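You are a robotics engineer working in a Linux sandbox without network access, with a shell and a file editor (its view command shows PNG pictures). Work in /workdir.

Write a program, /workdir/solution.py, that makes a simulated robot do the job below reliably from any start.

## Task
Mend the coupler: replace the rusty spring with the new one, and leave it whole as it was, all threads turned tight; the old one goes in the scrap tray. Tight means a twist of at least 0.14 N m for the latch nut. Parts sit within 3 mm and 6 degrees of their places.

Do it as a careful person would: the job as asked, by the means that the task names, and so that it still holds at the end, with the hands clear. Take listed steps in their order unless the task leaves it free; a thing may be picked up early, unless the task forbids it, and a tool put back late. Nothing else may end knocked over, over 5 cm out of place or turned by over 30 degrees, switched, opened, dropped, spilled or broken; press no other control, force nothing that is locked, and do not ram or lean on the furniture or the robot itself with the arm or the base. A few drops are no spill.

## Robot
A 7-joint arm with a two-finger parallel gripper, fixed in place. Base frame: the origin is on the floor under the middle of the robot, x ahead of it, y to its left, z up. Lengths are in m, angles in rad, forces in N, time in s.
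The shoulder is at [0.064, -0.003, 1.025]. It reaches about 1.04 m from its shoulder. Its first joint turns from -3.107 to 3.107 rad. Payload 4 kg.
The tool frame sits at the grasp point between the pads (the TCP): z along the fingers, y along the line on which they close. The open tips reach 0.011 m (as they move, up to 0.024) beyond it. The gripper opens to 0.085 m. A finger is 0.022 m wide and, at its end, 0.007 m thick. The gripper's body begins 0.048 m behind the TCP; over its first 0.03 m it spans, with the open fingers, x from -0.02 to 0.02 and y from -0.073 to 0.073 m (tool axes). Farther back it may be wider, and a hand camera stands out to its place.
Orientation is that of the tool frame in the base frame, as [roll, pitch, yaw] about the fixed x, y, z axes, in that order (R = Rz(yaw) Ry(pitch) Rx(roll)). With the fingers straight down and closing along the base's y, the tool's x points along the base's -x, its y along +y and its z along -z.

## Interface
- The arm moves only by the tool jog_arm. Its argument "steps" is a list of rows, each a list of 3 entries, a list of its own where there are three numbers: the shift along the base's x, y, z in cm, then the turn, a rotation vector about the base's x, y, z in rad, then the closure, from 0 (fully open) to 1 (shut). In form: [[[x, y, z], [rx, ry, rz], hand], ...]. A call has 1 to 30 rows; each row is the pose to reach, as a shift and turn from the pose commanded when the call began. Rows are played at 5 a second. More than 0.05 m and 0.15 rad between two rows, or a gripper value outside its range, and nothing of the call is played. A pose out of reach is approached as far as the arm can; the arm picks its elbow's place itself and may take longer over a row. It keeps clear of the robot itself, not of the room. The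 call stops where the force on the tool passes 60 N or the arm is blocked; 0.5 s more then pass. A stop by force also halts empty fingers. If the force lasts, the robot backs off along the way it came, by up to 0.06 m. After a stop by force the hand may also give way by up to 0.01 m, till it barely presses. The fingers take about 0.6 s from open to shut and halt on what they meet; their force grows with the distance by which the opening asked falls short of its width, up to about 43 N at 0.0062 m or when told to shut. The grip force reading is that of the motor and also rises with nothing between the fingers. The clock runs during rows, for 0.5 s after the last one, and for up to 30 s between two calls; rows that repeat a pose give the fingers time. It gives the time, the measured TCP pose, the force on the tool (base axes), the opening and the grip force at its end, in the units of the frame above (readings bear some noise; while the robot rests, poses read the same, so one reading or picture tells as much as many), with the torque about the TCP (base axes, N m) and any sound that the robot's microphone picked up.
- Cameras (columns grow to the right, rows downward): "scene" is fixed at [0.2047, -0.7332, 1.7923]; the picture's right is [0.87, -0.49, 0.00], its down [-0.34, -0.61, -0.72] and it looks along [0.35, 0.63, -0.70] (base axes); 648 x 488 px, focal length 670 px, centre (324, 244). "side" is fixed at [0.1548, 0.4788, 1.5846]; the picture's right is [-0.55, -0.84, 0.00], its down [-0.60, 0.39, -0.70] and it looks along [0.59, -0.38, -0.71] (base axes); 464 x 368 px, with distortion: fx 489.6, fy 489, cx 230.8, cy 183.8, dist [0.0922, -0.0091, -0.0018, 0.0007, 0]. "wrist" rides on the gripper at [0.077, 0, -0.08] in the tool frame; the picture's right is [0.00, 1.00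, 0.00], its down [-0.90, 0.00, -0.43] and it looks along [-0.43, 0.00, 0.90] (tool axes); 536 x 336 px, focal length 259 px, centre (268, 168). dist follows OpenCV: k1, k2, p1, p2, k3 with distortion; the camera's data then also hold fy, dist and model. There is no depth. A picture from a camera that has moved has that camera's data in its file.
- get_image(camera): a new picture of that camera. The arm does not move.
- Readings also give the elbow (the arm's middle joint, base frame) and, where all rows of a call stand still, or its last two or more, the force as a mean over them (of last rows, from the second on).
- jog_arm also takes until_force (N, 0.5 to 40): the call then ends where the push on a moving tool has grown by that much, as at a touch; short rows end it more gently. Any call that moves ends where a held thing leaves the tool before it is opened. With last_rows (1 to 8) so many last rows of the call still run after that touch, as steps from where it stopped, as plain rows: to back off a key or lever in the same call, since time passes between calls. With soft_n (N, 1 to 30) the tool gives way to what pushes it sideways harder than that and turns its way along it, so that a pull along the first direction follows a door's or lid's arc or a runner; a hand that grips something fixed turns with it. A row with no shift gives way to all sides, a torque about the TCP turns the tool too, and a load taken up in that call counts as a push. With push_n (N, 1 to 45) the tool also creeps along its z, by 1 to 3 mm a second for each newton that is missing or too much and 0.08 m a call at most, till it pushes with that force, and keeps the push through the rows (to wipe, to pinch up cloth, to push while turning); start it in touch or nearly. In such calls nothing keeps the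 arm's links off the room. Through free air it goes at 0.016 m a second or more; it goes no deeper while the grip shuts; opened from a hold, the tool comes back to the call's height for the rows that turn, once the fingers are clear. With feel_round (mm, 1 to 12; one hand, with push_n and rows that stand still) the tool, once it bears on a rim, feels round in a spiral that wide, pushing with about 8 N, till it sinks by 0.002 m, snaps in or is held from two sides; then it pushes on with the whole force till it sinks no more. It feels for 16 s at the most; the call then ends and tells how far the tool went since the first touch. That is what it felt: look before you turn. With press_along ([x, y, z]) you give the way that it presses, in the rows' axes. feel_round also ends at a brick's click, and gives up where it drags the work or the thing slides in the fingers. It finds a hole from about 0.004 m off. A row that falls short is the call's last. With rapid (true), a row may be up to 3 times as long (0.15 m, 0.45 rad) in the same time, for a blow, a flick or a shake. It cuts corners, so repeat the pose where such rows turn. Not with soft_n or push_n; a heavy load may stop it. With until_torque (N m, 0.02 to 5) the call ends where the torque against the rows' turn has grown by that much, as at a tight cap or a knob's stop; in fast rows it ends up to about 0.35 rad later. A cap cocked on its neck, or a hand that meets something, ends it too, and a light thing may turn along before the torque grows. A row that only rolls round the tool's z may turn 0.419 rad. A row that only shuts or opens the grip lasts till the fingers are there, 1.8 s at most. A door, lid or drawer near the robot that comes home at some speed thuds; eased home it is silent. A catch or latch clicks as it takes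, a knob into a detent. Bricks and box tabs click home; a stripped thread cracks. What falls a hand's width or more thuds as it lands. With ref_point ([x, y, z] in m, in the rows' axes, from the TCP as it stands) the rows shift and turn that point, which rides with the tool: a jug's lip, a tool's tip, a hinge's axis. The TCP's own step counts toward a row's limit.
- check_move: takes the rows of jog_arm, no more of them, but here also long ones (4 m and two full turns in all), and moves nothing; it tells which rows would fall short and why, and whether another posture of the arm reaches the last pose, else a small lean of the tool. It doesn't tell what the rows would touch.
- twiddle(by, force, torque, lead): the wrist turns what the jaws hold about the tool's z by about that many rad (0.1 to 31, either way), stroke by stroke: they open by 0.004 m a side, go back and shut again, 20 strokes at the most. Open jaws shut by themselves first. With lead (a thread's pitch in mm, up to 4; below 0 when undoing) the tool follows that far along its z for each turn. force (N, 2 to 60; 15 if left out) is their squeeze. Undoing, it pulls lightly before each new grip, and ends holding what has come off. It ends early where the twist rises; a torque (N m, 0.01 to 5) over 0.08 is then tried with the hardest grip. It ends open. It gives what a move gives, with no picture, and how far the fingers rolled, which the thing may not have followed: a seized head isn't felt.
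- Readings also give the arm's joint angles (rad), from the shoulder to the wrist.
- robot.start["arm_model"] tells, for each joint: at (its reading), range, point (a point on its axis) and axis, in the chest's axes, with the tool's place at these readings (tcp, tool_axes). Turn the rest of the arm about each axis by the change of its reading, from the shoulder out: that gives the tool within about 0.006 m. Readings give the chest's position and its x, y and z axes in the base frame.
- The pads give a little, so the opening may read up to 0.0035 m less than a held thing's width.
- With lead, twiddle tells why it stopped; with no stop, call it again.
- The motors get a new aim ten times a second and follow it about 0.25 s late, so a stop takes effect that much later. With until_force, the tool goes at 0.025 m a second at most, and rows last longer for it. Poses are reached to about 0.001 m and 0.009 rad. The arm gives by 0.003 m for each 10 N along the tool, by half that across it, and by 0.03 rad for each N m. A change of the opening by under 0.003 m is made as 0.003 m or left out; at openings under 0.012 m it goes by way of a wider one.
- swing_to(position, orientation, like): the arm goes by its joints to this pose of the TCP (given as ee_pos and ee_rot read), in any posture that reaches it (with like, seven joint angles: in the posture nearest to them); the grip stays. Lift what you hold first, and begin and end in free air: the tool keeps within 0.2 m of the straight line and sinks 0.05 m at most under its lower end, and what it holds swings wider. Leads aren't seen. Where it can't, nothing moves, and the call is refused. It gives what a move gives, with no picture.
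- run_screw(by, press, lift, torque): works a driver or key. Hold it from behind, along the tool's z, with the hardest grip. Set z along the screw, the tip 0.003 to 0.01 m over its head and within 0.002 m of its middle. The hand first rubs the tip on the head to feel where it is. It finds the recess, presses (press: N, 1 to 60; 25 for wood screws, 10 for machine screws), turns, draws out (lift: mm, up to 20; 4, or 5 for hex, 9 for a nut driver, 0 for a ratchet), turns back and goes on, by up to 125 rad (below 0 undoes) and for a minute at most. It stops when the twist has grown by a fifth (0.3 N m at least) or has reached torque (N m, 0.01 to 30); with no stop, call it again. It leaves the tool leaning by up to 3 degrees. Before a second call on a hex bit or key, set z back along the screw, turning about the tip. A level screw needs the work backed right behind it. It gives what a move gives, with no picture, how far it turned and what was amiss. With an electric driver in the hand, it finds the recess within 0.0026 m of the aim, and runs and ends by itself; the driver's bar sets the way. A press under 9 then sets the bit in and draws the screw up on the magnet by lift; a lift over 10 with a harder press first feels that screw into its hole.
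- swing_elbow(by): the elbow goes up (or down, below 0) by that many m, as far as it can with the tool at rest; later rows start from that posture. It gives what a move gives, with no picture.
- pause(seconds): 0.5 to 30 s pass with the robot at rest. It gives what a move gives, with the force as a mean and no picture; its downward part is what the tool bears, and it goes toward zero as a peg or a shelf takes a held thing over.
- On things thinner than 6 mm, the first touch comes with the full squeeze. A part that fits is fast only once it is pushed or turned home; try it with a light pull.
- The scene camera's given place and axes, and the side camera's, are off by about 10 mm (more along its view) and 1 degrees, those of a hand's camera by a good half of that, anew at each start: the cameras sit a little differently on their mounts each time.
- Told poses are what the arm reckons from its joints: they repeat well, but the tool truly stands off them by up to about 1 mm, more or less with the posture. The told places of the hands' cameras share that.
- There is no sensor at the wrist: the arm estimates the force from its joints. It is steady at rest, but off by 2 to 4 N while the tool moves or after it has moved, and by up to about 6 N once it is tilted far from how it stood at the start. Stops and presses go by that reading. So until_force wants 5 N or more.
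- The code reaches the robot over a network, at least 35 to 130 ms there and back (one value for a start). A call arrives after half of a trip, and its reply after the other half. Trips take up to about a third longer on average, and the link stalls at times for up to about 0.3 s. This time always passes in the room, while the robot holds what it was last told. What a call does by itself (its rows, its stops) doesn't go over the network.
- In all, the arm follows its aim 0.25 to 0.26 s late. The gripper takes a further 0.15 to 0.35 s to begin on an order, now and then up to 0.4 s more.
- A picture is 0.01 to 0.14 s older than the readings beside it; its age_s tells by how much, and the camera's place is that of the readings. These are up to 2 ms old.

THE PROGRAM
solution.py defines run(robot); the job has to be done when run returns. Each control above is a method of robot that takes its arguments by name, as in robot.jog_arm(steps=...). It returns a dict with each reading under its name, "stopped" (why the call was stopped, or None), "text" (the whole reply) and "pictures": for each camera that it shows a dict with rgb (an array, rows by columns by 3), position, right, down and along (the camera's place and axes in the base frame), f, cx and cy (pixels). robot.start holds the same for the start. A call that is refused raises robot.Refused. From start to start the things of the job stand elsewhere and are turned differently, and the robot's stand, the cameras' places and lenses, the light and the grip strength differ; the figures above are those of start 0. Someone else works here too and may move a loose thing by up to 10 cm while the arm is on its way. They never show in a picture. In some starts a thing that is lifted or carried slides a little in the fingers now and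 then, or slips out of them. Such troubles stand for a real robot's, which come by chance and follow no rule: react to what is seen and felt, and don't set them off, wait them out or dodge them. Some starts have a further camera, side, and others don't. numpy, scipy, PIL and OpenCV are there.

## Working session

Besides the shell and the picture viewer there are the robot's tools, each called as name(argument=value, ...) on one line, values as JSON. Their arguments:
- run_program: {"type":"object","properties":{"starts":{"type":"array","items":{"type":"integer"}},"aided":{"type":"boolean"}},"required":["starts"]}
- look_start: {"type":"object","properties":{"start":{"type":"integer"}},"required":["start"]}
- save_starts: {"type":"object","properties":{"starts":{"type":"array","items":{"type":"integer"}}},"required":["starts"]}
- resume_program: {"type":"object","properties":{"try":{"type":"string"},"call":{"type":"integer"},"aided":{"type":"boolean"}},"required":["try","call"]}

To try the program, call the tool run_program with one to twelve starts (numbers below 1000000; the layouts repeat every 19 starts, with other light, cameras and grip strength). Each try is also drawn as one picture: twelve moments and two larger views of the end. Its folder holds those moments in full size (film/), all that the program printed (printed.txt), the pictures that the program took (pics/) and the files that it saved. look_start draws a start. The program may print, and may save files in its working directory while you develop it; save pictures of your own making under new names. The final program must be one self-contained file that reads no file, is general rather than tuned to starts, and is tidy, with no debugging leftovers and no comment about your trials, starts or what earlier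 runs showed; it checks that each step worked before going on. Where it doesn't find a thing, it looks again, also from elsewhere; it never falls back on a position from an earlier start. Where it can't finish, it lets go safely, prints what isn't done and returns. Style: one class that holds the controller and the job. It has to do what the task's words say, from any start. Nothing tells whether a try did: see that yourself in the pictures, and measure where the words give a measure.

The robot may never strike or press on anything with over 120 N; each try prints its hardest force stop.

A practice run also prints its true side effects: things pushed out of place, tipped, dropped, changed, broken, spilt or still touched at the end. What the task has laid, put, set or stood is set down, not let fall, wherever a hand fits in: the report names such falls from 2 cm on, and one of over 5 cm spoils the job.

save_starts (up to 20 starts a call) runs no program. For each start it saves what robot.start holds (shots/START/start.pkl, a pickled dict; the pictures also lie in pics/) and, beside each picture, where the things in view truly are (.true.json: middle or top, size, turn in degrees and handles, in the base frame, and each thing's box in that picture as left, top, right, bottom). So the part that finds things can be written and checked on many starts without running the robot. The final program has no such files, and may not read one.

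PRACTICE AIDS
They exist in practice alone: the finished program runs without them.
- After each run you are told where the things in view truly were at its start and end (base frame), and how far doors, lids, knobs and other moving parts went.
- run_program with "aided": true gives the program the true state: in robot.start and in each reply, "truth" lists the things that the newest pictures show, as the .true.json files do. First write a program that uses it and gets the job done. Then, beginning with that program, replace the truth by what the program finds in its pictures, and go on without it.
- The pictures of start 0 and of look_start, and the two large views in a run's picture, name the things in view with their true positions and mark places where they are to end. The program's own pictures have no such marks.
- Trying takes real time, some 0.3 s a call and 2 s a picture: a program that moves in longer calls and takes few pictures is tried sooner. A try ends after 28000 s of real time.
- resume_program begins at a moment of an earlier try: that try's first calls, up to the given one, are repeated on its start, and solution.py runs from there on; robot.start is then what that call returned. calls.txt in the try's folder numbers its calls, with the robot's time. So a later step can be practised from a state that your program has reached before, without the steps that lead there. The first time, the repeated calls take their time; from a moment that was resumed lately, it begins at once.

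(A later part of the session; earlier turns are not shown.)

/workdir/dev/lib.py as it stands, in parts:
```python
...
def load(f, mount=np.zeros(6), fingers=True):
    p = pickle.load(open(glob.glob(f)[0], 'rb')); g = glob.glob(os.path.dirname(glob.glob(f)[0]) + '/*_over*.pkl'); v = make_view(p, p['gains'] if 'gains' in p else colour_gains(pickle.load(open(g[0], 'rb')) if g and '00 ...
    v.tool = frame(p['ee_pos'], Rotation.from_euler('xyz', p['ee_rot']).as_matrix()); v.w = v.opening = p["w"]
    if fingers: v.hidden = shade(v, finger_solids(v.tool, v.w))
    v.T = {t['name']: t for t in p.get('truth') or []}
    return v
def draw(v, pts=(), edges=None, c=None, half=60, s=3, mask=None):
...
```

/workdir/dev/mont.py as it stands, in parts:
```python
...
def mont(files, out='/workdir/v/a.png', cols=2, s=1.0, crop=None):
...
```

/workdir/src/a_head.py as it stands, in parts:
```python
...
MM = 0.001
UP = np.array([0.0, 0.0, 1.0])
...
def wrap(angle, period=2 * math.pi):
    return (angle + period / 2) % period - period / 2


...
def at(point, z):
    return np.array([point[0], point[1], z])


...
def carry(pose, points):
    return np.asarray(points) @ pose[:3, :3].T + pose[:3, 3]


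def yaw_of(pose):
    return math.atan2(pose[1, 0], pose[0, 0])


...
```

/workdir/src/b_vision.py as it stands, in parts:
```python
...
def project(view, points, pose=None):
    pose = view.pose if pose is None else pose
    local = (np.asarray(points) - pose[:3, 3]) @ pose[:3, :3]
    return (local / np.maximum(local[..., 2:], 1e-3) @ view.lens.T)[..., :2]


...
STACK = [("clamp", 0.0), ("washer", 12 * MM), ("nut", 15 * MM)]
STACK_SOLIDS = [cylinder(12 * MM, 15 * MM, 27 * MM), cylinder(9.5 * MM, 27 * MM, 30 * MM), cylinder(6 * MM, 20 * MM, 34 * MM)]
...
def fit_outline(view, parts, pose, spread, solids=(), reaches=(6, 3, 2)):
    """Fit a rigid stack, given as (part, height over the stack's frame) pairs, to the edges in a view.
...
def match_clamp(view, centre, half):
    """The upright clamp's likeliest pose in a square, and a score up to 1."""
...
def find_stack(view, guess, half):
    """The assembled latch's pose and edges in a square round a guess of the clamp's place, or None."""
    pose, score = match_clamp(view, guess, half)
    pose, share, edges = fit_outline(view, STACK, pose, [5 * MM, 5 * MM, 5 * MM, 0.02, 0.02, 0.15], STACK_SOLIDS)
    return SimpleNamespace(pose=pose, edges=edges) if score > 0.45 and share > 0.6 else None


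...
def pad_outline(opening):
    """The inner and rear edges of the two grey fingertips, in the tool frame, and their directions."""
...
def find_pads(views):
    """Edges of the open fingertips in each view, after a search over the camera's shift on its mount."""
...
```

```bash
cd /workdir && cat dev/wrap.py dev/lib.py dev/t12.py dev/t22.py dev/mock.py dev/ev.py dev/mont.py dev/build.sh; ls runs; nproc; free -g
```

```text
import pickle, json, inspect as _inspect, traceback, io, sys
np.set_printoptions(precision=1, suppress=True, linewidth=220)
LOG = open('log.txt', 'w')
def log(*a): print(*a, file=LOG, flush=True)
NAMES = {'nut': 'latch nut', 'clamp': 'ball clamp', 'washer': 'latch washer', 'old spring': 'rusty spring', 'new spring': 'new spring'}
def callers():
    skip = {'note', 'jog', 'move', 'look', 'picture', 'callers', 'run', 'persist', '<module>', 'travel', 'look_at', 'survey', '<genexpr>', '<listcomp>'}
    return [f.function for f in _inspect.stack(0) if f.filename == __file__ and f.function not in skip] if '__file__' in globals() else [f.function for f in _inspect.stack(0)[:9] if f.function not in skip]
class Dev(CouplerRepair):
    n = 0; T = None; held = None
    def truth(self, rep):
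        if self.T is None: self.T = {}
        for t in rep.get('truth') or []:
            o = self.T.get(t['name']); self.T[t['name']] = t
            c = t.get('centre', t.get('top'))
            if o and c is not None and 'plug' not in t['name'] and t['name'] != NAMES.get(self.held) and np.linalg.norm(np.subtract(c, o.get('centre', o.get('top')))) > 0.004:
                log('      moved', t['name'], o.get('centre', o.get('top')), '->', c, t.get('yaw'), t.get('tilt'))
    def note(self, reading):
        stop = super().note(reading); self.truth(reading)
        snd = [l for l in reading['text'].split('\n') if 'sound' in l.lower() or 'hear' in l.lower()]
        a, l = azimuth_and_lean(self.tool)
        log('%6.1f' % reading['time_s'], '<'.join(callers()[:2]), self.tool[:3, 3] * 1000, 'az %.0f lean %.0f' % (math.degrees(a), math.degrees(np.linalg.norm(l))), 'F', reading['force'], 'w %.1f' % (reading['gripper_width'] * 1000), 'q %.1f %.1f %.1f %.1f' % tuple(reading['joint angles'][k] for k in (2, 4, 5, 6)), reading.get('fingers rolled', ''), stop[:50], *snd, *self.in_tool(reading))
        return stop
    def in_tool(self, rep):
        t = self.held and {x['name']: x for x in rep.get('truth') or []}.get(NAMES[self.held])
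        return ['IN', carry(np.linalg.inv(self.tool), t['centre']) * 1000, t['tilt']] if t else []
    def picture(self, camera):
        rep = self.robot.get_image(camera=camera); self.truth(rep); self.rep = rep
        return rep['pictures'][camera]
    def look(self):
        v = super().look(); p = dict(self.rep['pictures']['wrist'])
        p.update(told=v.told, ee_pos=v.tool[:3, 3], ee_rot=Rotation.from_matrix(v.tool[:3, :3]).as_euler('xyz'), w=v.opening, truth=self.rep.get('truth'), gains=self.gains, mount=self.mount, held=self.held, hold=self.hold, stud=self.stud, bench_z=self.bench_z)
        name = '%03d_%s' % (self.n, (callers() or ['x'])[0]); self.n += 1
        pickle.dump(p, open(name + '.pkl', 'wb'))
        t = self.held and {x['name']: x for x in self.rep.get('truth') or []}.get(NAMES[self.held])
        if t: log('      pic', name, self.held, 'true in tool', carry(np.linalg.inv(v.tool), t['centre']) * 1000, 'yaw %.0f tilt' % math.degrees(wrap(math.radians(t['yaw']) - azimuth_and_lean(v.tool)[0])), t['tilt'], 'hold', carry(self.hold, UP * PARTS[self.held].height / 2) * 1000)
        else: log('      pic', name)
        return v
    def persist(self, step, *a, **k):
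        log('==', step.__name__)
        r = super().persist(step, *a, **k)
        if step.__name__ == 'find_coupler':
            log('   stud', self.stud[:3, 3] * 1000, math.degrees(yaw_of(self.stud)), 'mount', self.mount * 1000, 'true', self.T.get('latch nut'))
            pickle.dump(dict(chart=self.chart, stud=self.stud, tray=self.tray, places=self.places, bench_z=self.bench_z, mount=self.mount, gains=self.gains, camera_in_tool=self.camera_in_tool), open('state.pk', 'wb'))
        return r
    def sight(self, view, part):
        r = super().sight(view, part); t = self.T.get(NAMES[part])
        log('      sight', part, *['%.2f %s up%.0f' % (s, carry(np.linalg.inv(self.stud), middle(part, p)) * 1000, p[2, 2]) for s, p in r[:3]], 'true', t and (carry(np.linalg.inv(self.stud), t['centre']) * 1000, t['tilt']))
        return r
    def settle(self, part, pose):
        log('      settle', part, carry(np.linalg.inv(self.stud), pose[:3, 3]) * 1000, 'yaw %.1f' % math.degrees(wrap(yaw_of(pose) - yaw_of(self.stud)))); super().settle(part, pose)
    def look_closely(self, part, pose):
        r = super().look_closely(part, pose); t = self.T.get(NAMES[part])
        log('      close', part, r is not None and (carry(r, [-.0095 * (part == 'clamp'), 0, PARTS[part].height / 2]) - (t['centre'] if t else 0)) * 1000); return r
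    def plan_grip(self, part, pose):
        g = super().plan_grip(part, pose)
        log('      plan', g is not None and 'az %.0f tilt %.2f side %.0f room %.1f' % (math.degrees(wrap(azimuth_and_lean(g)[0] - yaw_of(self.stud))), tilt_of(g), (middle(part, pose) - g[:3, 3]) @ g[:3, 0] * 1000, self.gap(g, opening_for(part, pose, g)) * 1000)); return g
    def put_on_stud(self):
        part = self.held; super().put_on_stud()
        if part == 'new spring':
            v = self.look(); s = self.seated(part); log('      springscore', match(v, cues(v, part, np.ones_like(v.hidden), pixels_per_metre(v, s[:3, 3]))[0], part, [s], 2 * MM)[1])
    def let_go(self):
        log('!!', sys.exc_info()[1]); super().let_go()


def run(robot):
    try: Dev(robot).run()
    except Exception: log(traceback.format_exc()); raise


def resumed(robot, src):
    j = Dev(robot); st = pickle.load(open('/workdir/runs/%s/state.pk' % src, 'rb')); j.__dict__.update(st)
    if 'camera_in_tool' not in st:
        import glob
        V = []
        for f in sorted(glob.glob('/workdir/runs/%s/*_measure_stud.pkl' % src))[-2:]:
            p = pickle.load(open(f, 'rb')); v = make_view(p, p['gains']); v.tool = frame(p['ee_pos'], Rotation.from_euler('xyz', p['ee_rot']).as_matrix())
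        j.camera_in_tool = np.linalg.inv(v.tool) @ v.pose
    j.opening = 0.0 if robot.start['finger_force'] > 5 else robot.start['gripper_width']
    return j
def guarded(f):
    def run(robot):
        try: f(robot)
        except Exception: log(traceback.format_exc()); print(traceback.format_exc()[-300:])
    return run
def study(j, name, tag=''):
    """Pictures of a part from several sides, placed by the truth."""
    j.grip(FULL_OPENING); j.rise(); j.overview(j.stud[:3, 3], 0.05); log('   truth', j.T[name])
    c = np.array(j.T[name]['centre'])
    for k, z in ((0, .05), (1, .04), (-1, .04)):
        j.travel(within_reach(tool_pose(at(c, j.stud[2, 3] + z), yaw_of(j.stud) + k * math.pi / 2)), settle=True); j.look()
    log('   truth', j.T[name], carry(np.linalg.inv(j.stud), j.T[name]['centre']) * 1000)
import os, glob, pickle, json, sys
sys.path.insert(0,'/workdir/dev')
for _f in sorted(glob.glob('/workdir/src/[ab]*.py')): exec(compile(open(_f).read(), _f, 'exec'))
from mont import mont
np.set_printoptions(precision=2, suppress=True, linewidth=200)
def load(f, mount=np.zeros(6), fingers=True):
    p = pickle.load(open(glob.glob(f)[0], 'rb')); g = glob.glob(os.path.dirname(glob.glob(f)[0]) + '/*_over*.pkl'); v = make_view(p, p['gains'] if 'gains' in p else colour_gains(pickle.load(open(g[0], 'rb')) if g and '006' in f else p)); v.raw = p; v.told = p.get('told', v.pose); v.pose = nudge(v.told, p.get('mount', mount) if not np.any(mount) else mount)
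    v.tool = frame(p['ee_pos'], Rotation.from_euler('xyz', p['ee_rot']).as_matrix()); v.w = v.opening = p["w"]
    if fingers: v.hidden = shade(v, finger_solids(v.tool, v.w))
    v.T = {t['name']: t for t in p.get('truth') or []}
    return v
def draw(v, pts=(), edges=None, c=None, half=60, s=3, mask=None):
    im = np.clip(v.rgb, 0, 255).astype(np.uint8)[:, :, ::-1].copy()
    if mask is not None: im[mask > 0] = im[mask > 0] * 0.6 + np.array([0, 60, 0])
    if c is None: c = np.mean(pts, 0)
    if half is None: x0 = y0 = 0
    else:
        x0, y0 = int(np.clip(c[0] - half, 0, im.shape[1] - 2 * half)), int(np.clip(c[1] - half, 0, im.shape[0] - 2 * half)); im = im[y0:y0 + 2 * half, x0:x0 + 2 * half]
    im = cv2.resize(im, None, fx=s, fy=s, interpolation=cv2.INTER_CUBIC)
    for P, col in ((pts, (0, 0, 255)), (edges.pixels if edges is not None else [], (0, 255, 0))):
        for q in P: cv2.circle(im, (int((q[0] - x0 + .5) * s), int((q[1] - y0 + .5) * s)), 1, col, -1)
    return im
exec(open('/workdir/dev/lib.py').read()); exec(open('/workdir/src/c_job.py').read())
import time
def offline(s):
    j=CouplerRepair.__new__(CouplerRepair); j.__dict__.update(pickle.load(open(f'runs/{s}/state.pk','rb')))
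    V=[load(f, j.mount) for f in sorted(glob.glob(f'runs/{s}/00*_overview.pkl'))[:2]]
    j.chart_bench(V); j.places={k:v for k,v in j.places.items() if k=='new spring'}; j.misses=[]; j.doubtful={}; j.held=None; return j
if __name__=='__main__':
  ims=[]
  for s in (38,39,42,44):
    j=offline(f'009_start{s}')
    ims.append(np.dstack([(j.chart.depth>0)*200,(j.chart.room>0)*160,0*j.chart.room]).astype(np.uint8))
    def sd(goal): j.goal=goal
    j.set_down=sd
    sp=j.places['new spring']; t0=time.time(); g=j.plan_grip('new spring',sp); j.held='new spring'; j.hold=np.linalg.inv(g)@sp; j.tilt=tilt_of(g)
    print(s,'grip az %.0f tilt %.2f gap %.0f'%(np.degrees(wrap(azimuth_and_lean(g)[0]-yaw_of(j.stud))),tilt_of(g),j.gap(g,.032)*1000), j.stud_pose() is not None, '%.1fs'%(time.time()-t0))
    for part,rot,z in (('new spring',math.pi/2,.0088),('nut',math.pi/2,.0095),('nut',math.pi,.014)):
        pose=frame(at(sp[:3,3],.744+z),turn([0,rot,0])); j.places.pop("new spring",None)
        for k in range(5):
            t0=time.time(); j.held=part; g=j.plan_grip(part,pose); j.hold=np.linalg.inv(g)@pose; j.tilt=tilt_of(g)
            if right_way_up(part,pose) and j.stud_pose() is not None: break
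            try: j.put_aside()
            except RuntimeError as e: print(e); break
            pose=j.goal@j.hold
            print('  ',part,'pick tilt %.2f -> %.2f'%(j.tilt,tilt_of(j.goal)),carry(np.linalg.inv(j.stud),middle(part,pose))*1000,'az %.0f up %.2f'%(np.degrees(wrap(azimuth_and_lean(j.goal)[0]-yaw_of(j.stud))),pose[2,2]),'%.1fs'%(time.time()-t0))
            z=pose[:3,2]; zz=np.sign(z[2])*UP if abs(z[2])>.7 else at(z,0)/np.linalg.norm(z[:2]); pose=frame(pose[:3,3],turn(swing(z,zz))@pose[:3,:3]); pose=shifted(pose,UP*(j.bench_z-lowest(part,pose)))
        print('  --')
  mont(ims,cols=4)
exec(open('/workdir/dev/lib.py').read())
ims=[]
for n in (2,3,6,7):
    v=load(f'runs/013_start2/{n:03d}*.pkl'); T=v.T['ball clamp']; c=np.array(T['centre']); print(v.raw['mount']*1000)
    g=at(v.T['latch nut']['centre'],.824)
    pose,score=match_clamp(v,g,.05); p2,share,edges=fit_outline(v, STACK, pose, [5 * MM, 5 * MM, 5 * MM, 0.02, 0.02, 0.15], STACK_SOLIDS)
    print(n,score,share,(pose[:3,3]-g)*1000,(p2[:3,3]-g)*1000,np.degrees(yaw_of(p2)))
    ims.append(draw(v,project(v,carry(p2,edges.points)),edges,half=70,s=2.8))
for r,n in ((38,10),(38,12),(3,10),(3,12)):
    v=load(f'runs/013_start{r}/{n:03d}*.pkl'); T=v.T['ball clamp']; c=np.array(T['centre']); tp=upright(c+heading(np.radians(T['yaw']))*.0095-UP*.006,np.radians(T['yaw']))
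    pose,score=match_clamp(v,at(c,v.raw['bench_z']),.068); p2,share,edges=fit_outline(v,[('clamp',0)],pose,[3 * MM, 3 * MM, 0.2 * MM, 0.005, 0.005, 0.1])
    p3,share3,_=fit_outline(v,[('clamp',0),('washer',.012)],pose,[3 * MM, 3 * MM, 0.2 * MM, 0.005, 0.005, 0.1])
    print(r,n,'%.2f %.2f %.2f'%(score,share,share3),*[carry(np.linalg.inv(tp),p[:3,3])*1000 for p in (pose,p2,p3)],carry(np.linalg.inv(tp),v.T['latch washer']['centre'])*1000)
    ims.append(draw(v,project(v,carry(p2,edges.points)),edges,half=70,s=2.8))
mont(ims,cols=4)
# Logic test: ideal arm, crude contacts, vision stubbed by the truth, random slips.
exec(open('/workdir/dev/t12.py').read().split("if __name__")[0])
import traceback
class Refused(Exception): pass
class Mock:
    Refused=Refused
    def __init__(s,j0,seed,p):
        s.rng=np.random.default_rng(seed); s.p=p; s.stud=j0.stud; s.bz=j0.bench_z; s.j0=j0
        s.P={k:j0.seated(k) for k in ('old spring','clamp','nut')}; s.P['new spring']=j0.places['new spring']; s.screwed=True
        s.tool=within_reach(tool_pose(s.stud[:3,3]+UP*.2,0)); s.w=.085; s.held=None; s.t=0; s.ev=[]; s.start=s.rep(); s.mingap=1
    def rep(s,stop=None): return dict(ee_pos=s.tool[:3,3].copy(),ee_rot=Rotation.from_matrix(s.tool[:3,:3]).as_euler('xyz'),stopped=stop,gripper_width=s.w,**{'joint angles':[0]*7})
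    def level(s,part,pose):
        x,y,_=carry(np.linalg.inv(s.stud),middle(part,pose))
        if math.hypot(x,y)<.003: return s.stud[2,3]+(THREAD_START if part=='nut' else PARTS[part].seat)
        if -.021<x<.15 and abs(y)<.033: return s.stud[2,3]-.067
        return s.bz
    def drop(s,wild):
        part,s.held=s.held,None; pose=s.tool@s.hold; c=middle(part,pose)
        if wild and (apart(c,s.stud[:3,3])>.003 or s.rng.random()<.3):
            x=s.rng.uniform(.02,.12); y=s.rng.choice([s.rng.uniform(-.02,.02),-.09,.09]); c=carry(s.stud,[x,y,0])
            R=resting_poses(part,c); pose=R[s.rng.integers(len(R))] if s.rng.random()<.5 else R[0]
            if part=='clamp': pose=upright(c,yaw_of(s.stud)+(s.rng.uniform(-3,3) if abs(y)>.05 else 0))
        else:
            z=pose[:3,2]; zz=np.sign(z[2])*UP if abs(z[2])>.7 else at(z,0)/np.linalg.norm(z[:2]); pose=frame(pose[:3,3],turn(swing(z,zz))@pose[:3,:3])
            if zz[2]<0 and 'spring' in part: pose=upright(middle(part,pose))
        s.P[part]=shifted(pose,UP*(s.level(part,pose)-lowest(part,pose)))
        if wild: s.ev.append('SLIP %s %s up%.0f'%(part,(carry(np.linalg.inv(s.stud),middle(part,s.P[part]))*1000).round()[:2],s.P[part][2,2]))
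    def jog_arm(s,steps,until_force=None,push_n=None):
        assert 1<=len(steps)<=30; T0=s.aim if hasattr(s,'aim') else s.tool; prev=T0; s.t+=.5
        for sh,r,c in steps:
            T=frame(T0[:3,3]+np.array(sh)/100,turn(r)@T0[:3,:3]); s.t+=.2
            assert np.linalg.norm(T[:3,3]-prev[:3,3])<=.05 and np.linalg.norm(turn_between(prev,T))<=.15 and 0<=c<=1,'row'
            assert np.linalg.norm(wrist_of(T)-SHOULDER)<.73,'reach'
            tips=carry(T,[0,0,.024]); o=(1-c)*.085
            if push_n:
                k=min(s.P,key=lambda k:apart(middle(k,s.P[k]),tips)); s.P[k]=shifted(s.P[k],T[:3,3]-prev[:3,3])
            if s.held and until_force:
                d=s.level(s.held,T@s.hold)-lowest(s.held,T@s.hold)
                if d>0: s.aim=s.tool=shifted(T,UP*d); return s.rep('force')
            if not s.held and until_force and o<.001 and any(apart(middle(k,p),tips)<.012 and tips[2]<highest(k,p) for k,p in s.P.items()): s.aim=s.tool=T; return s.rep('force')
            moved=np.linalg.norm(T[:3,3]-prev[:3,3]); prev=s.aim=s.tool=T
            if s.held:
                if o>s.w+.002: s.drop(False); s.w=o
                elif moved>.005 and not until_force and s.rng.random()<s.p: s.drop(True); s.w=0; return s.rep('left the tool')
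            else:
                near=[k for k,p in s.P.items() if np.linalg.norm(middle(k,p)-tips)<.02 and middle(k,p)[2]+PARTS[k].height/2>tips[2]]
                if o<.001 and s.w>.015 and near:
                    k=min(near,key=lambda k:np.linalg.norm(middle(k,s.P[k])-tips)); s.held=k; s.hold=np.linalg.inv(T)@s.P.pop(k); s.w=PARTS[k].width
                else: s.w=o
        return s.rep()
    def twiddle(s,by,**k):
        s.t+=200
        if 'nut' not in s.P or apart(s.P['nut'][:3,3],s.stud[:3,3])>.003: s.w=.017; return s.rep()
        s.P['nut']=shifted(s.stud,UP*(THREAD_START if by<0 else -.018)); s.screwed=by>0; s.w=.0189 if by<0 else .029
        s.aim=s.tool=shifted(s.tool,UP*.009*-np.sign(by)); return s.rep('it has come off' if by<0 else 'torque')
class J(CouplerRepair):
    def __init__(s,robot):
        s.__dict__.update(pickle.loads(pickle.dumps(robot.j0.__dict__))); s.robot=robot; s.troubles=(InterruptedError,LookupError,Refused); s.note(robot.start); s.aim=s.tool; s.opening=.085; s.tilt=0
    def find_coupler(s): s.places.update({p:s.seated(p) for p in ('old spring','clamp','washer','nut')})
    def look(s): return SimpleNamespace(tool=s.tool)
    def measure_slide(s): return 0.
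    def sight(s,view,part):
        p=s.robot.P.get(part); return [(1,p)] if p is not None and .005<apart(p[:3,3],s.stud[:3,3]) and apart(p[:3,3],view.tool[:3,3])<.15 else []
    def look_closely(s,part,pose): s.places[part]=s.robot.P[part]; return s.robot.P[part]
    def jog(s,poses,**o):
        s.robot.aim=s.aim
        for p in poses:
            g=s.gap(p,s.opening if not s.held else PARTS[s.held].width)
            if g<-.001 and apart(p[:3,3],s.stud[:3,3])>.006 and s.opening>0: s.robot.ev.append('GAP %.0f'%(g*1000)); break
        return super().jog(poses,**o)
def find_on_stud(view,part,seat):
    p=M.P.get('clamp' if part=='washer' else part)
    return (seat if part=='washer' else p) if p is not None and apart(p[:3,3],seat[:3,3])<.005 else None
def find_tray(view,z): return M.j0.tray
import io,contextlib
R=sorted(glob.glob('runs/009*')+glob.glob('runs/011*')+glob.glob('runs/012_start0')); J0={}
for seed in range(int(sys.argv[1]),int(sys.argv[2])):
    r=R[seed%len(R)][5:]; j0=J0.get(r) or J0.setdefault(r,offline(r))
    if 'new spring' not in j0.places or j0.tray is None: continue
    M=Mock(j0,seed,float(sys.argv[3])); out=io.StringIO()
    try:
        with contextlib.redirect_stdout(out): J(M).run()
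    except Exception: print(traceback.format_exc()[-900:])
    L=out.getvalue().strip().split('\n'); print(seed,r[4:],'t%.0f'%M.t,*M.ev,[l[19:] for l in L[:-1] if 'slipped' not in l],'OK' if 'mended' in L[-1] else L[-1][:80],flush=True)
import sys, re
# events in logs: the held part's place in the tool for each carry, slips, moves
for f in sys.argv[1:]:
    out = [f[5:]]; last = None
    for l in open(f + '/log.txt'):
        l = l.rstrip()
        m = re.search(r'IN \[\s*(\S+)\s+(\S+)\s+(\S+?)\s*\] (\S+)', l)
        if 'take_hold' in l: last = None; out.append('|')
        if m:
            v = [float(x) for x in m.groups()]
            if not last or max(abs(a - b) for a, b in zip(v[:3], last)) > 2.2: out.append('%.0f,%.0f' % (v[0], v[2]) + ('/%.0f°' % v[3] if v[3] > 1 else ''))
            last = v
        elif l.startswith('!!') or 'GAVE' in l or 'Trace' in l or 'Error' in l: out.append('[' + l[3:45] + ']')
    print(*out)
import sys, cv2, numpy as np, pickle
def load(f):
    if f.endswith('.pkl'): return pickle.load(open(f,'rb'))['rgb'][:,:,::-1].copy()
    return cv2.imread(f)
def mont(files, out='/workdir/v/a.png', cols=2, s=1.0, crop=None):
    ims=[]
    for f in files:
        im=load(f) if isinstance(f,str) else f
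        if crop: im=im[crop[1]:crop[3],crop[0]:crop[2]]
        ims.append(cv2.resize(im,None,fx=s,fy=s,interpolation=cv2.INTER_CUBIC if s>=1 else cv2.INTER_AREA))
    h=max(i.shape[0] for i in ims); w=max(i.shape[1] for i in ims)
    ims=[cv2.copyMakeBorder(i,0,h-i.shape[0],0,w-i.shape[1],cv2.BORDER_CONSTANT) for i in ims]
    while len(ims)%cols: ims.append(np.zeros_like(ims[0]))
    cv2.imwrite(out,np.vstack([np.hstack(ims[i:i+cols]) for i in range(0,len(ims),cols)]))
if __name__=='__main__':
    cols=int(sys.argv[1]); s=float(sys.argv[2]); crop=None; fs=sys.argv[3:]
    if ',' in fs[0]: crop=[int(x) for x in fs[0].split(',')]; fs=fs[1:]
    mont(fs,cols=cols,s=s,crop=crop)
#!/bin/bash
# usage: build.sh [extra dev files]
cd /workdir; cat src/a_head.py src/b_vision.py src/c_job.py "$@" > solution.py; python3 -m pyflakes solution.py 2>/dev/null | head; python3 -c "import ast;ast.parse(open('solution.py').read())"; wc -l solution.py
002_start11
003_start11
004_start11
005_start11
006_start0
006_start1
006_start14
006_start4
006_start5
006_start7
007_start11
009_start38
009_start39
009_start42
009_start44
010_start38
011_start38
011_start44
011_start58
011_start59
011_start60
011_start62
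011_start65
011_start68
012_start0
012_start59
012_start60
012_start65
013_start2
013_start3
013_start38
013_start44
2
               total        used        free      shared  buff/cache   available
Mem:               3           0           3           0           0           3
Swap:              0           0           0
```

```bash
cd /workdir && cp -r src src3 && python3 - <<'E'
import re
p='src/b_vision.py'; s=open(p).read()
s=s.replace('''    pose, score = match_clamp(view, guess, half)
    pose, share, edges = fit_outline(view, STACK, pose, [5 * MM, 5 * MM, 5 * MM, 0.02, 0.02, 0.15], STACK_SOLIDS)
    return SimpleNamespace(pose=pose, edges=edges) if score > 0.45 and share > 0.6 else None
''','''    matches = [match_clamp(view, guess + UP * lift * MM, half) for lift in (0, -8, 8, -16, 16)]
    fits = [fit_outline(view, STACK, pose, [5 * MM, 5 * MM, 5 * MM, 0.02, 0.02, 0.15], STACK_SOLIDS) for pose, score in matches if score > 0.45]
    pose, share, edges = max(fits, key=lambda fit: fit[1], default=(None, 0.0, None))
    return SimpleNamespace(pose=pose, edges=edges) if share > 0.6 else None
''')
open(p,'w').write(s)
E
cat > dev/t23.py <<'E'
exec(open('/workdir/dev/lib.py').read())
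import time
for f in sorted(glob.glob('runs/01[13]_*/*_measure_stud.pkl')+glob.glob('runs/009_*/*_measure_stud.pkl')):
    v=load(f); T=v.T.get('ball clamp')
    g=at(v.T['latch nut']['centre'],.824); t0=time.time()
    out=[]
    for lift in (0,-8,8,-16,16):
        pose,score=match_clamp(v,g+UP*lift*MM,.05); p2,share,edges=fit_outline(v, STACK, pose, [5 * MM, 5 * MM, 5 * MM, 0.02, 0.02, 0.15], STACK_SOLIDS)
        out.append('%.2f/%.2f/%.0f/%.0f'%(score,share,np.degrees(wrap(yaw_of(p2)-np.radians(T['yaw']))),(p2[2,3]-.824)*1000))
    print(f[5:20],*out,(v.raw['mount']*1000).round(),'%.1f'%(time.time()-t0))
E
python3 dev/t23.py
```

```text
009_start38/002 0.87/0.99/0/-3 0.85/1.00/-0/-3 0.88/1.00/0/-3 0.76/0.99/-0/-3 0.79/1.00/0/-3 [0. 0. 0. 0. 0. 0.] 0.3
009_start38/003 0.76/1.00/0/1 0.64/1.00/0/1 0.79/1.00/0/1 0.47/1.00/0/1 0.69/1.00/0/1 [-4.  1. -4.  1. -0. -9.] 0.3
009_start39/002 0.87/0.96/-0/-5 0.85/0.96/-0/-6 0.84/0.97/-0/-5 0.80/0.95/-0/-6 0.76/0.98/-0/-5 [0. 0. 0. 0. 0. 0.] 0.3
009_start39/003 0.74/0.99/0/1 0.61/0.99/0/1 0.76/0.99/0/1 0.46/0.34/-90/-35 0.69/0.99/0/1 [-4. -0. -7. -9.  2. -1.] 0.3
009_start39/006 0.83/0.99/0/1 0.77/0.97/0/1 0.85/0.99/0/1 0.67/0.97/0/1 0.82/0.99/0/2 [ -4.  -1.  -7. -20.   3.  -2.] 0.3
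009_start39/007 0.74/0.99/0/1 0.61/0.99/0/1 0.76/0.99/0/1 0.46/0.36/-90/-34 0.70/0.98/0/1 [ -4.  -1.  -7. -13.   2.  -1.] 0.3
009_start42/002 0.86/0.88/-1/-4 0.85/0.89/-1/-5 0.85/0.88/-1/-4 0.78/0.88/-1/-5 0.77/0.88/-1/-4 [0. 0. 0. 0. 0. 0.] 0.3
009_start42/003 0.77/0.99/-0/1 0.67/0.99/-0/1 0.77/0.99/-0/1 0.50/1.00/-0/1 0.68/0.99/-0/1 [ -3.   6.  -2.  12.   0. -12.] 0.3
009_start44/002 0.82/0.94/0/-14 0.87/0.94/0/-14 0.74/0.94/0/-14 0.86/0.93/0/-14 0.63/0.94/0/-14 [0. 0. 0. 0. 0. 0.] 0.3
009_start44/003 0.75/1.00/0/1 0.64/0.99/0/1 0.77/0.98/0/1 0.48/1.00/0/1 0.70/0.99/0/1 [  2.   5. -13.  -1.  -6.  -6.] 0.3
011_start38/002 0.88/1.00/-0/-3 0.84/1.00/-0/-3 0.86/1.00/-0/-3 0.75/1.00/-0/-3 0.79/1.00/-0/-3 [0. 0. 0. 0. 0. 0.] 0.3
011_start38/003 0.76/1.00/0/0 0.63/1.00/0/0 0.79/1.00/0/1 0.47/0.28/-86/-29 0.68/1.00/0/1 [-4.  1. -4.  1.  0. -9.] 0.3
011_start44/002 0.83/0.98/0/-13 0.86/0.98/0/-13 0.74/0.98/0/-13 0.85/0.96/0/-14 0.64/0.98/0/-13 [0. 0. 0. 0. 0. 0.] 0.3
011_start44/003 0.76/0.98/0/1 0.63/0.98/1/1 0.78/1.00/0/1 0.47/0.98/1/1 0.69/0.99/0/1 [  2.   5. -13.  -1.  -7.  -5.] 0.3
011_start58/002 0.78/0.92/0/6 0.71/0.92/0/6 0.82/0.92/0/6 0.60/0.92/0/6 0.81/0.95/0/6 [0. 0. 0. 0. 0. 0.] 0.3
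011_start58/003 0.74/0.96/1/0 0.62/0.98/1/0 0.74/0.98/1/0 0.45/0.99/1/0 0.66/0.95/1/0 [ 7.  6. 11. -6.  1. -5.] 0.3
011_start59/002 0.89/0.98/0/-5 0.89/0.98/0/-5 0.85/0.98/0/-5 0.81/0.98/0/-5 0.74/0.98/0/-5 [0. 0. 0. 0. 0. 0.] 0.3
011_start59/003 0.79/1.00/1/0 0.67/1.00/1/0 0.79/1.00/1/0 0.50/1.00/1/0 0.68/1.00/1/0 [ -0.   5.  -4.   4.  -7. -10.] 0.3
011_start60/002 0.80/0.95/0/6 0.70/0.95/0/6 0.85/0.96/0/6 0.59/0.95/0/6 0.85/0.96/0/6 [0. 0. 0. 0. 0. 0.] 0.3
011_start60/003 0.74/1.00/0/1 0.60/1.00/0/1 0.75/0.99/0/1 0.45/0.31/91/-30 0.66/0.99/0/1 [ 0. -1.  5.  5.  1. -2.] 0.3
011_start62/002 0.86/0.88/1/-2 0.82/0.88/1/-3 0.86/0.88/1/-2 0.74/0.88/1/-3 0.80/0.90/1/-2 [0. 0. 0. 0. 0. 0.] 0.3
011_start62/003 0.74/0.99/1/1 0.62/0.99/1/1 0.76/0.99/1/1 0.46/1.00/1/1 0.68/0.99/1/1 [-5. -0. -3.  7. -3.  0.] 0.3
011_start65/002 0.83/1.00/0/-6 0.83/0.99/0/-6 0.81/0.99/0/-6 0.76/1.00/0/-6 0.73/1.00/0/-6 [0. 0. 0. 0. 0. 0.] 0.3
011_start65/003 0.72/1.00/0/0 0.61/1.00/0/0 0.73/1.00/0/1 0.46/0.87/-180/0 0.64/1.00/0/1 [  4.  -7. -10.   3.  -2.  -1.] 0.3
011_start68/002 0.84/1.00/-1/6 0.74/0.99/-1/6 0.88/1.00/-1/6 0.63/0.99/-1/6 0.85/0.98/-1/6 [0. 0. 0. 0. 0. 0.] 0.3
011_start68/003 0.77/0.99/0/1 0.60/0.99/0/1 0.78/0.99/0/1 0.45/0.46/90/-25 0.68/0.99/0/1 [  0.   4.   8.  -9.   7. -13.] 0.3
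013_start2/002_ 0.68/0.95/-0/17 0.56/0.94/-0/17 0.79/0.95/-0/17 0.47/0.93/-0/17 0.87/0.95/-0/17 [0. 0. 0. 0. 0. 0.] 0.3
013_start2/003_ 0.46/0.34/91/-11 0.51/0.28/-91/-10 0.54/1.00/-0/17 0.46/0.26/93/-11 0.72/0.99/-0/17 [ 1.  6.  2.  3. -3. -1.] 0.3
013_start2/006_ 0.69/0.88/-0/16 0.57/0.88/-0/16 0.81/0.88/-0/16 0.49/0.29/-93/-24 0.87/0.88/-0/16 [ 1.  6.  2.  3. -3. -1.] 0.3
013_start2/007_ 0.46/0.32/91/-11 0.51/0.29/-90/-10 0.57/0.97/-0/17 0.46/0.24/93/-11 0.74/0.96/-0/17 [ 1.  6.  2. 12. -3. -2.] 0.3
013_start2/010_ 0.71/0.90/0/15 0.58/0.90/0/15 0.82/0.90/0/15 0.48/0.89/0/15 0.88/0.89/0/16 [ 1.  6.  2. 12. -3. -2.] 0.3
013_start2/011_ 0.46/0.29/90/-8 0.49/0.29/-91/-11 0.58/0.99/-0/17 0.46/0.29/94/-11 0.73/1.00/-0/17 [ 1.  6.  3. 13. -3. -1.] 0.3
013_start2/014_ 0.69/0.87/-0/15 0.57/0.86/-0/15 0.81/0.87/-0/15 0.47/0.32/-94/-25 0.89/0.86/-0/16 [ 1.  6.  3. 13. -3. -1.] 0.3
013_start2/015_ 0.45/0.33/91/-12 0.50/0.27/-91/-11 0.58/0.98/-0/17 0.47/0.22/94/-11 0.75/0.97/-0/17 [ 1.  6.  3. 15. -3. -2.] 0.3
013_start2/018_ 0.70/0.96/-0/16 0.58/0.96/-0/16 0.81/0.96/-0/16 0.48/0.93/-0/16 0.87/0.96/-0/16 [ 1.  6.  3. 15. -3. -2.] 0.3
013_start2/019_ 0.47/0.29/89/-5 0.50/0.33/-91/-11 0.56/0.98/-0/17 0.45/0.27/89/-12 0.74/0.98/-0/17 [ 1.  5.  3.  4. -4. -2.] 0.3
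013_start2/022_ 0.70/0.96/-0/16 0.58/0.94/-0/16 0.81/0.94/-0/16 0.48/0.35/-92/-25 0.87/0.96/-0/16 [ 1.  5.  3.  4. -4. -2.] 0.3
013_start2/023_ 0.45/0.32/91/-12 0.52/0.30/-90/-11 0.57/1.00/-0/16 0.47/0.22/89/-16 0.73/1.00/-0/16 [ 1.  5.  3.  5. -4. -2.] 0.3
013_start2/026_ 0.71/0.96/-0/16 0.58/0.96/-0/16 0.82/0.96/-0/16 0.48/0.92/-0/15 0.88/0.96/-0/16 [ 1.  5.  3.  5. -4. -2.] 0.3
013_start2/027_ 0.46/0.31/91/-11 0.51/0.28/-90/-11 0.56/0.99/-0/16 0.46/0.26/89/-12 0.73/1.00/-0/16 [ 1.  5.  3.  2. -3. -2.] 0.3
013_start2/030_ 0.70/0.89/-0/15 0.58/0.89/0/15 0.81/0.89/0/15 0.48/0.89/-0/15 0.87/0.89/0/15 [ 1.  5.  3.  2. -3. -2.] 0.3
013_start2/031_ 0.45/0.25/90/-6 0.50/0.30/-91/-12 0.59/0.99/-0/16 0.47/0.29/89/-23 0.76/0.99/-0/16 [ 1.  6.  3. 12. -3. -2.] 0.3
013_start2/034_ 0.72/0.96/0/15 0.59/0.96/0/15 0.82/0.96/0/15 0.48/0.94/0/15 0.89/0.96/0/16 [ 1.  6.  3. 12. -3. -2.] 0.3
013_start2/035_ 0.45/0.30/90/-11 0.50/0.28/-91/-12 0.59/1.00/-0/16 0.46/0.19/90/-17 0.75/1.00/-0/16 [ 1.  5.  4.  5. -3. -2.] 0.3
013_start3/002_ 0.87/0.88/0/-6 0.83/0.88/0/-6 0.84/0.88/0/-6 0.76/0.87/0/-6 0.78/0.88/0/-6 [0. 0. 0. 0. 0. 0.] 0.3
013_start3/003_ 0.76/0.98/0/0 0.64/0.96/0/0 0.77/0.96/0/1 0.48/0.98/0/0 0.69/0.96/0/1 [-2.  3. -4. 17.  0.  1.] 0.3
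013_start38/002 0.87/0.99/-0/-3 0.85/1.00/-0/-3 0.86/1.00/-0/-3 0.75/1.00/-0/-3 0.79/1.00/-0/-3 [0. 0. 0. 0. 0. 0.] 0.3
013_start38/003 0.76/1.00/0/1 0.62/1.00/0/1 0.80/1.00/0/1 0.47/0.32/-89/-27 0.69/1.00/0/1 [-4.  1. -4.  0. -0. -9.] 0.3
013_start44/002 0.85/0.96/0/-14 0.88/0.96/0/-14 0.75/0.96/0/-14 0.85/0.96/0/-14 0.65/0.96/0/-14 [0. 0. 0. 0. 0. 0.] 0.3
013_start44/003 0.76/0.98/1/1 0.65/0.98/1/1 0.78/0.98/1/1 0.48/1.00/1/1 0.70/0.98/1/1 [  2.   6. -13.   3.  -6.  -7.] 0.3
```

```bash
cd /workdir && python3 - <<'E'
import json,glob
for s in range(0,39):
    T={}
    for f in glob.glob(f'shots/{s}/pics/*.true.json')+glob.glob(f'shots/{s}/*.true.json'):
        d=json.load(open(f)); d=d if isinstance(d,list) else d.get('things',d)
        for t in d: T[t['name']]=t
    print(s,{k:(T[k].get('centre',T[k].get('top')),T[k].get('size')) for k in ('latch nut','ball coupler') if k in T})
E
grep -m3 -i "clamp\|latch nut" runs/013_start2/log.txt | cut -c1-300; python3 -c "
import pickle,glob
p=pickle.load(open(glob.glob('/workdir/runs/013_start2/003*')[0],'rb'));print([t for t in p['truth'] if 'plug' not in t['name']])"
```

```text
0 {'latch nut': ([0.68, 0.122, 0.846], [0.019, 0.022, 0.014]), 'ball coupler': ([0.675, 0.103, 0.798], [0.26, 0.11, 0.117])}
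1 {'latch nut': ([0.448, -0.457, 0.846], [0.019, 0.022, 0.014]), 'ball coupler': ([0.463, -0.444, 0.798], [0.26, 0.11, 0.117])}
2 {'latch nut': ([0.642, 0.248, 0.846], [0.019, 0.022, 0.014]), 'ball coupler': ([0.644, 0.268, 0.798], [0.26, 0.11, 0.117])}
3 {'latch nut': ([0.466, 0.514, 0.846], [0.019, 0.022, 0.014]), 'ball coupler': ([0.451, 0.527, 0.798], [0.26, 0.11, 0.117])}
4 {'latch nut': ([0.649, -0.274, 0.846], [0.019, 0.022, 0.014]), 'ball coupler': ([0.644, -0.254, 0.798], [0.26, 0.11, 0.117])}
5 {'latch nut': ([0.605, 0.397, 0.846], [0.019, 0.022, 0.014]), 'ball coupler': ([0.59, 0.41, 0.798], [0.26, 0.11, 0.117])}
6 {'latch nut': ([0.624, -0.105, 0.846], [0.019, 0.022, 0.014]), 'ball coupler': ([0.63, -0.086, 0.798], [0.26, 0.11, 0.117])}
7 {'latch nut': ([0.496, -0.495, 0.846], [0.019, 0.022, 0.014]), 'ball coupler': ([0.511, -0.481, 0.798], [0.26, 0.11, 0.117])}
8 {'latch nut': ([0.71, -0.068, 0.846], [0.019, 0.022, 0.014]), 'ball coupler': ([0.708, -0.048, 0.798], [0.26, 0.11, 0.117])}
9 {'latch nut': ([0.477, 0.478, 0.846], [0.019, 0.022, 0.014]), 'ball coupler': ([0.47, 0.496, 0.798], [0.26, 0.11, 0.117])}
10 {'latch nut': ([0.376, -0.528, 0.846], [0.019, 0.022, 0.014]), 'ball coupler': ([0.389, -0.513, 0.798], [0.26, 0.11, 0.117])}
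11 {'latch nut': ([0.654, -0.058, 0.846], [0.019, 0.022, 0.014]), 'ball coupler': ([0.659, -0.038, 0.798], [0.26, 0.11, 0.117])}
12 {'latch nut': ([0.404, -0.542, 0.846], [0.019, 0.022, 0.014]), 'ball coupler': ([0.421, -0.533, 0.798], [0.26, 0.11, 0.117])}
13 {'latch nut': ([0.638, 0.235, 0.846], [0.019, 0.022, 0.014]), 'ball coupler': ([0.638, 0.255, 0.798], [0.26, 0.11, 0.117])}
14 {'latch nut': ([0.659, 0.032, 0.846], [0.019, 0.022, 0.014]), 'ball coupler': ([0.667, 0.051, 0.798], [0.26, 0.11, 0.117])}
15 {'latch nut': ([0.404, -0.585, 0.846], [0.019, 0.022, 0.014]), 'ball coupler': ([0.417, -0.57, 0.798], [0.26, 0.11, 0.117])}
16 {'latch nut': ([0.67, 0.027, 0.846], [0.019, 0.022, 0.014]), 'ball coupler': ([0.677, 0.045, 0.798], [0.26, 0.11, 0.117])}
17 {'latch nut': ([0.644, 0.132, 0.846], [0.019, 0.022, 0.014]), 'ball coupler': ([0.648, 0.151, 0.798], [0.26, 0.11, 0.117])}
18 {'latch nut': ([0.681, 0.254, 0.846], [0.019, 0.022, 0.014]), 'ball coupler': ([0.675, 0.273, 0.798], [0.26, 0.11, 0.117])}
19 {'latch nut': ([0.68, 0.122, 0.846], [0.019, 0.022, 0.014]), 'ball coupler': ([0.675, 0.103, 0.798], [0.26, 0.11, 0.117])}
20 {'latch nut': ([0.447, -0.457, 0.846], [0.019, 0.022, 0.014]), 'ball coupler': ([0.463, -0.444, 0.798], [0.26, 0.11, 0.117])}
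21 {'latch nut': ([0.642, 0.248, 0.846], [0.019, 0.022, 0.014]), 'ball coupler': ([0.644, 0.268, 0.798], [0.26, 0.11, 0.117])}
22 {'latch nut': ([0.466, 0.514, 0.846], [0.019, 0.022, 0.014]), 'ball coupler': ([0.451, 0.527, 0.798], [0.26, 0.11, 0.117])}
23 {'latch nut': ([0.648, -0.274, 0.846], [0.019, 0.022, 0.014]), 'ball coupler': ([0.644, -0.254, 0.798], [0.26, 0.11, 0.117])}
24 {'latch nut': ([0.605, 0.397, 0.846], [0.019, 0.022, 0.014]), 'ball coupler': ([0.59, 0.41, 0.798], [0.26, 0.11, 0.117])}
25 {'latch nut': ([0.624, -0.105, 0.846], [0.019, 0.022, 0.014]), 'ball coupler': ([0.63, -0.086, 0.798], [0.26, 0.11, 0.117])}
26 {'latch nut': ([0.496, -0.495, 0.846], [0.019, 0.022, 0.014]), 'ball coupler': ([0.511, -0.481, 0.798], [0.26, 0.11, 0.117])}
27 {'latch nut': ([0.71, -0.068, 0.846], [0.019, 0.022, 0.014]), 'ball coupler': ([0.708, -0.048, 0.798], [0.26, 0.11, 0.117])}
28 {'latch nut': ([0.477, 0.478, 0.846], [0.019, 0.022, 0.014]), 'ball coupler': ([0.47, 0.496, 0.798], [0.26, 0.11, 0.117])}
29 {'latch nut': ([0.376, -0.528, 0.846], [0.019, 0.022, 0.014]), 'ball coupler': ([0.389, -0.513, 0.798], [0.26, 0.11, 0.117])}
30 {'latch nut': ([0.654, -0.058, 0.846], [0.019, 0.022, 0.014]), 'ball coupler': ([0.659, -0.038, 0.798], [0.26, 0.11, 0.117])}
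31 {'latch nut': ([0.404, -0.542, 0.846], [0.019, 0.022, 0.014]), 'ball coupler': ([0.421, -0.533, 0.798], [0.26, 0.11, 0.117])}
32 {'latch nut': ([0.638, 0.235, 0.846], [0.019, 0.022, 0.014]), 'ball coupler': ([0.638, 0.255, 0.798], [0.26, 0.11, 0.117])}
33 {'latch nut': ([0.659, 0.032, 0.846], [0.019, 0.022, 0.014]), 'ball coupler': ([0.667, 0.051, 0.798], [0.26, 0.11, 0.117])}
34 {'latch nut': ([0.404, -0.585, 0.846], [0.019, 0.022, 0.014]), 'ball coupler': ([0.417, -0.57, 0.798], [0.26, 0.11, 0.117])}
35 {'latch nut': ([0.67, 0.027, 0.846], [0.019, 0.022, 0.014]), 'ball coupler': ([0.677, 0.045, 0.798], [0.26, 0.11, 0.117])}
36 {'latch nut': ([0.644, 0.132, 0.846], [0.019, 0.022, 0.014]), 'ball coupler': ([0.648, 0.151, 0.798], [0.26, 0.11, 0.117])}
37 {'latch nut': ([0.681, 0.254, 0.846], [0.019, 0.022, 0.014]), 'ball coupler': ([0.675, 0.273, 0.798], [0.26, 0.11, 0.117])}
38 {'latch nut': ([0.68, 0.122, 0.846], [0.019, 0.022, 0.014]), 'ball coupler': ([0.675, 0.102, 0.798], [0.26, 0.11, 0.117])}
[{'name': 'ball coupler', 'centre': [0.644, 0.268, 0.798], 'size': [0.26, 0.11, 0.117], 'yaw': 82.0, 'tilt': 0, 'foot_top_z': [0.74, 0.857]}, {'name': 'new spring', 'centre': [0.595, 0.006, 0.761], 'size': [0.018, 0.017, 0.034], 'yaw': 98.0, 'tilt': 0, 'foot_top_z': [0.744, 0.778]}, {'name': 'ball clamp', 'centre': [0.64, 0.238, 0.83], 'size': [0.055, 0.038, 0.012], 'yaw': 82.0, 'tilt': 0, 'foot_top_z': [0.824, 0.836]}, {'name': 'latch washer', 'centre': [0.642, 0.248, 0.837], 'size': [0.03, 0.03, 0.003], 'yaw': 82.0, 'tilt': 0, 'foot_top_z': [0.836, 0.839]}, {'name': 'latch nut', 'centre': [0.642, 0.248, 0.846], 'size': [0.019, 0.022, 0.014], 'yaw': 82.0, 'tilt': 0, 'foot_top_z': [0.839, 0.853]}, {'name': 'rusty spring', 'centre': [0.642, 0.248, 0.807], 'size': [0.018, 0.017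, 0.034], 'yaw': 82.0, 'tilt': 0, 'foot_top_z': [0.79, 0.824]}, {'name': 'scrap', 'top': [0.659, 0.529, 0.744], 'size': [0.116, 0.146], 'yaw': 80.0}, {'name': 'coupler leaflet', 'centre': [0.386, 0.254, 0.873], 'size': [0.42, 0.193, 0.265], 'yaw': 90.0, 'tilt': 0, 'foot_top_z': [0.74, 1.005]}, {'name': 'latch parts tray', 'centre': [0.642, -0.008, 0.746], 'size': [0.17, 0.22, 0.013], 'yaw': 98.0, 'tilt': 0, 'foot_top_z': [0.74, 0.753]}, {'name': 'scrap tray', 'centre': [0.659, 0.529, 0.754], 'size': [0.13, 0.16, 0.028], 'yaw': 80.0, 'tilt': 0, 'foot_top_z': [0.74, 0.768]}, {'name': 'leg eye', 'centre': [0.93, 0.38, 0.752], 'size': [0.046, 0.115, 0.023], 'yaw': 85.0, 'tilt': 0, 'foot_top_z': [0.74, 0.763]}, {'name': 'blue test lead', 'centre': [0.496, -0.15, 0.742], 'corners': [[0.599, -0.166, 0.746], [0.599, -0.134, 0.746], [0.404, -0.139, 0.742], [0.405, -0.161, 0.742]], 'top_z': 0.746}]
```

```bash
cd /workdir && cat > dev/t24.py <<'E'
exec(open('/workdir/dev/lib.py').read())
ims=[]
for r in (2,3):
    V=[load(f'runs/013_start{r}/{n:03d}*.pkl') for n in (2,3)]
    print(V[0].lens, V[0].raw.get('dist'), V[0].opening, carry(np.linalg.inv(V[0].tool),V[0].told[:3,3]))
    P=find_pads(V)
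    for v,e in zip(V,P):
        v.pose=v.told
        pts,_=pad_outline(v.opening)
        ims.append(draw(v,project(v,carry(v.tool,pts)),e,half=None,s=1.5)); print(len(e.points))
mont(ims,cols=2)
E
python3 dev/t24.py
```

```text
[[259.4   0.  268. ]
 [  0.  259.4 168. ]
 [  0.    0.    1. ]] None 0.0851 [ 0.08  0.   -0.08]
22
22
[[259.4   0.  268. ]
 [  0.  259.4 168. ]
 [  0.    0.    1. ]] None 0.0853 [ 0.08  0.   -0.08]
34
34
```

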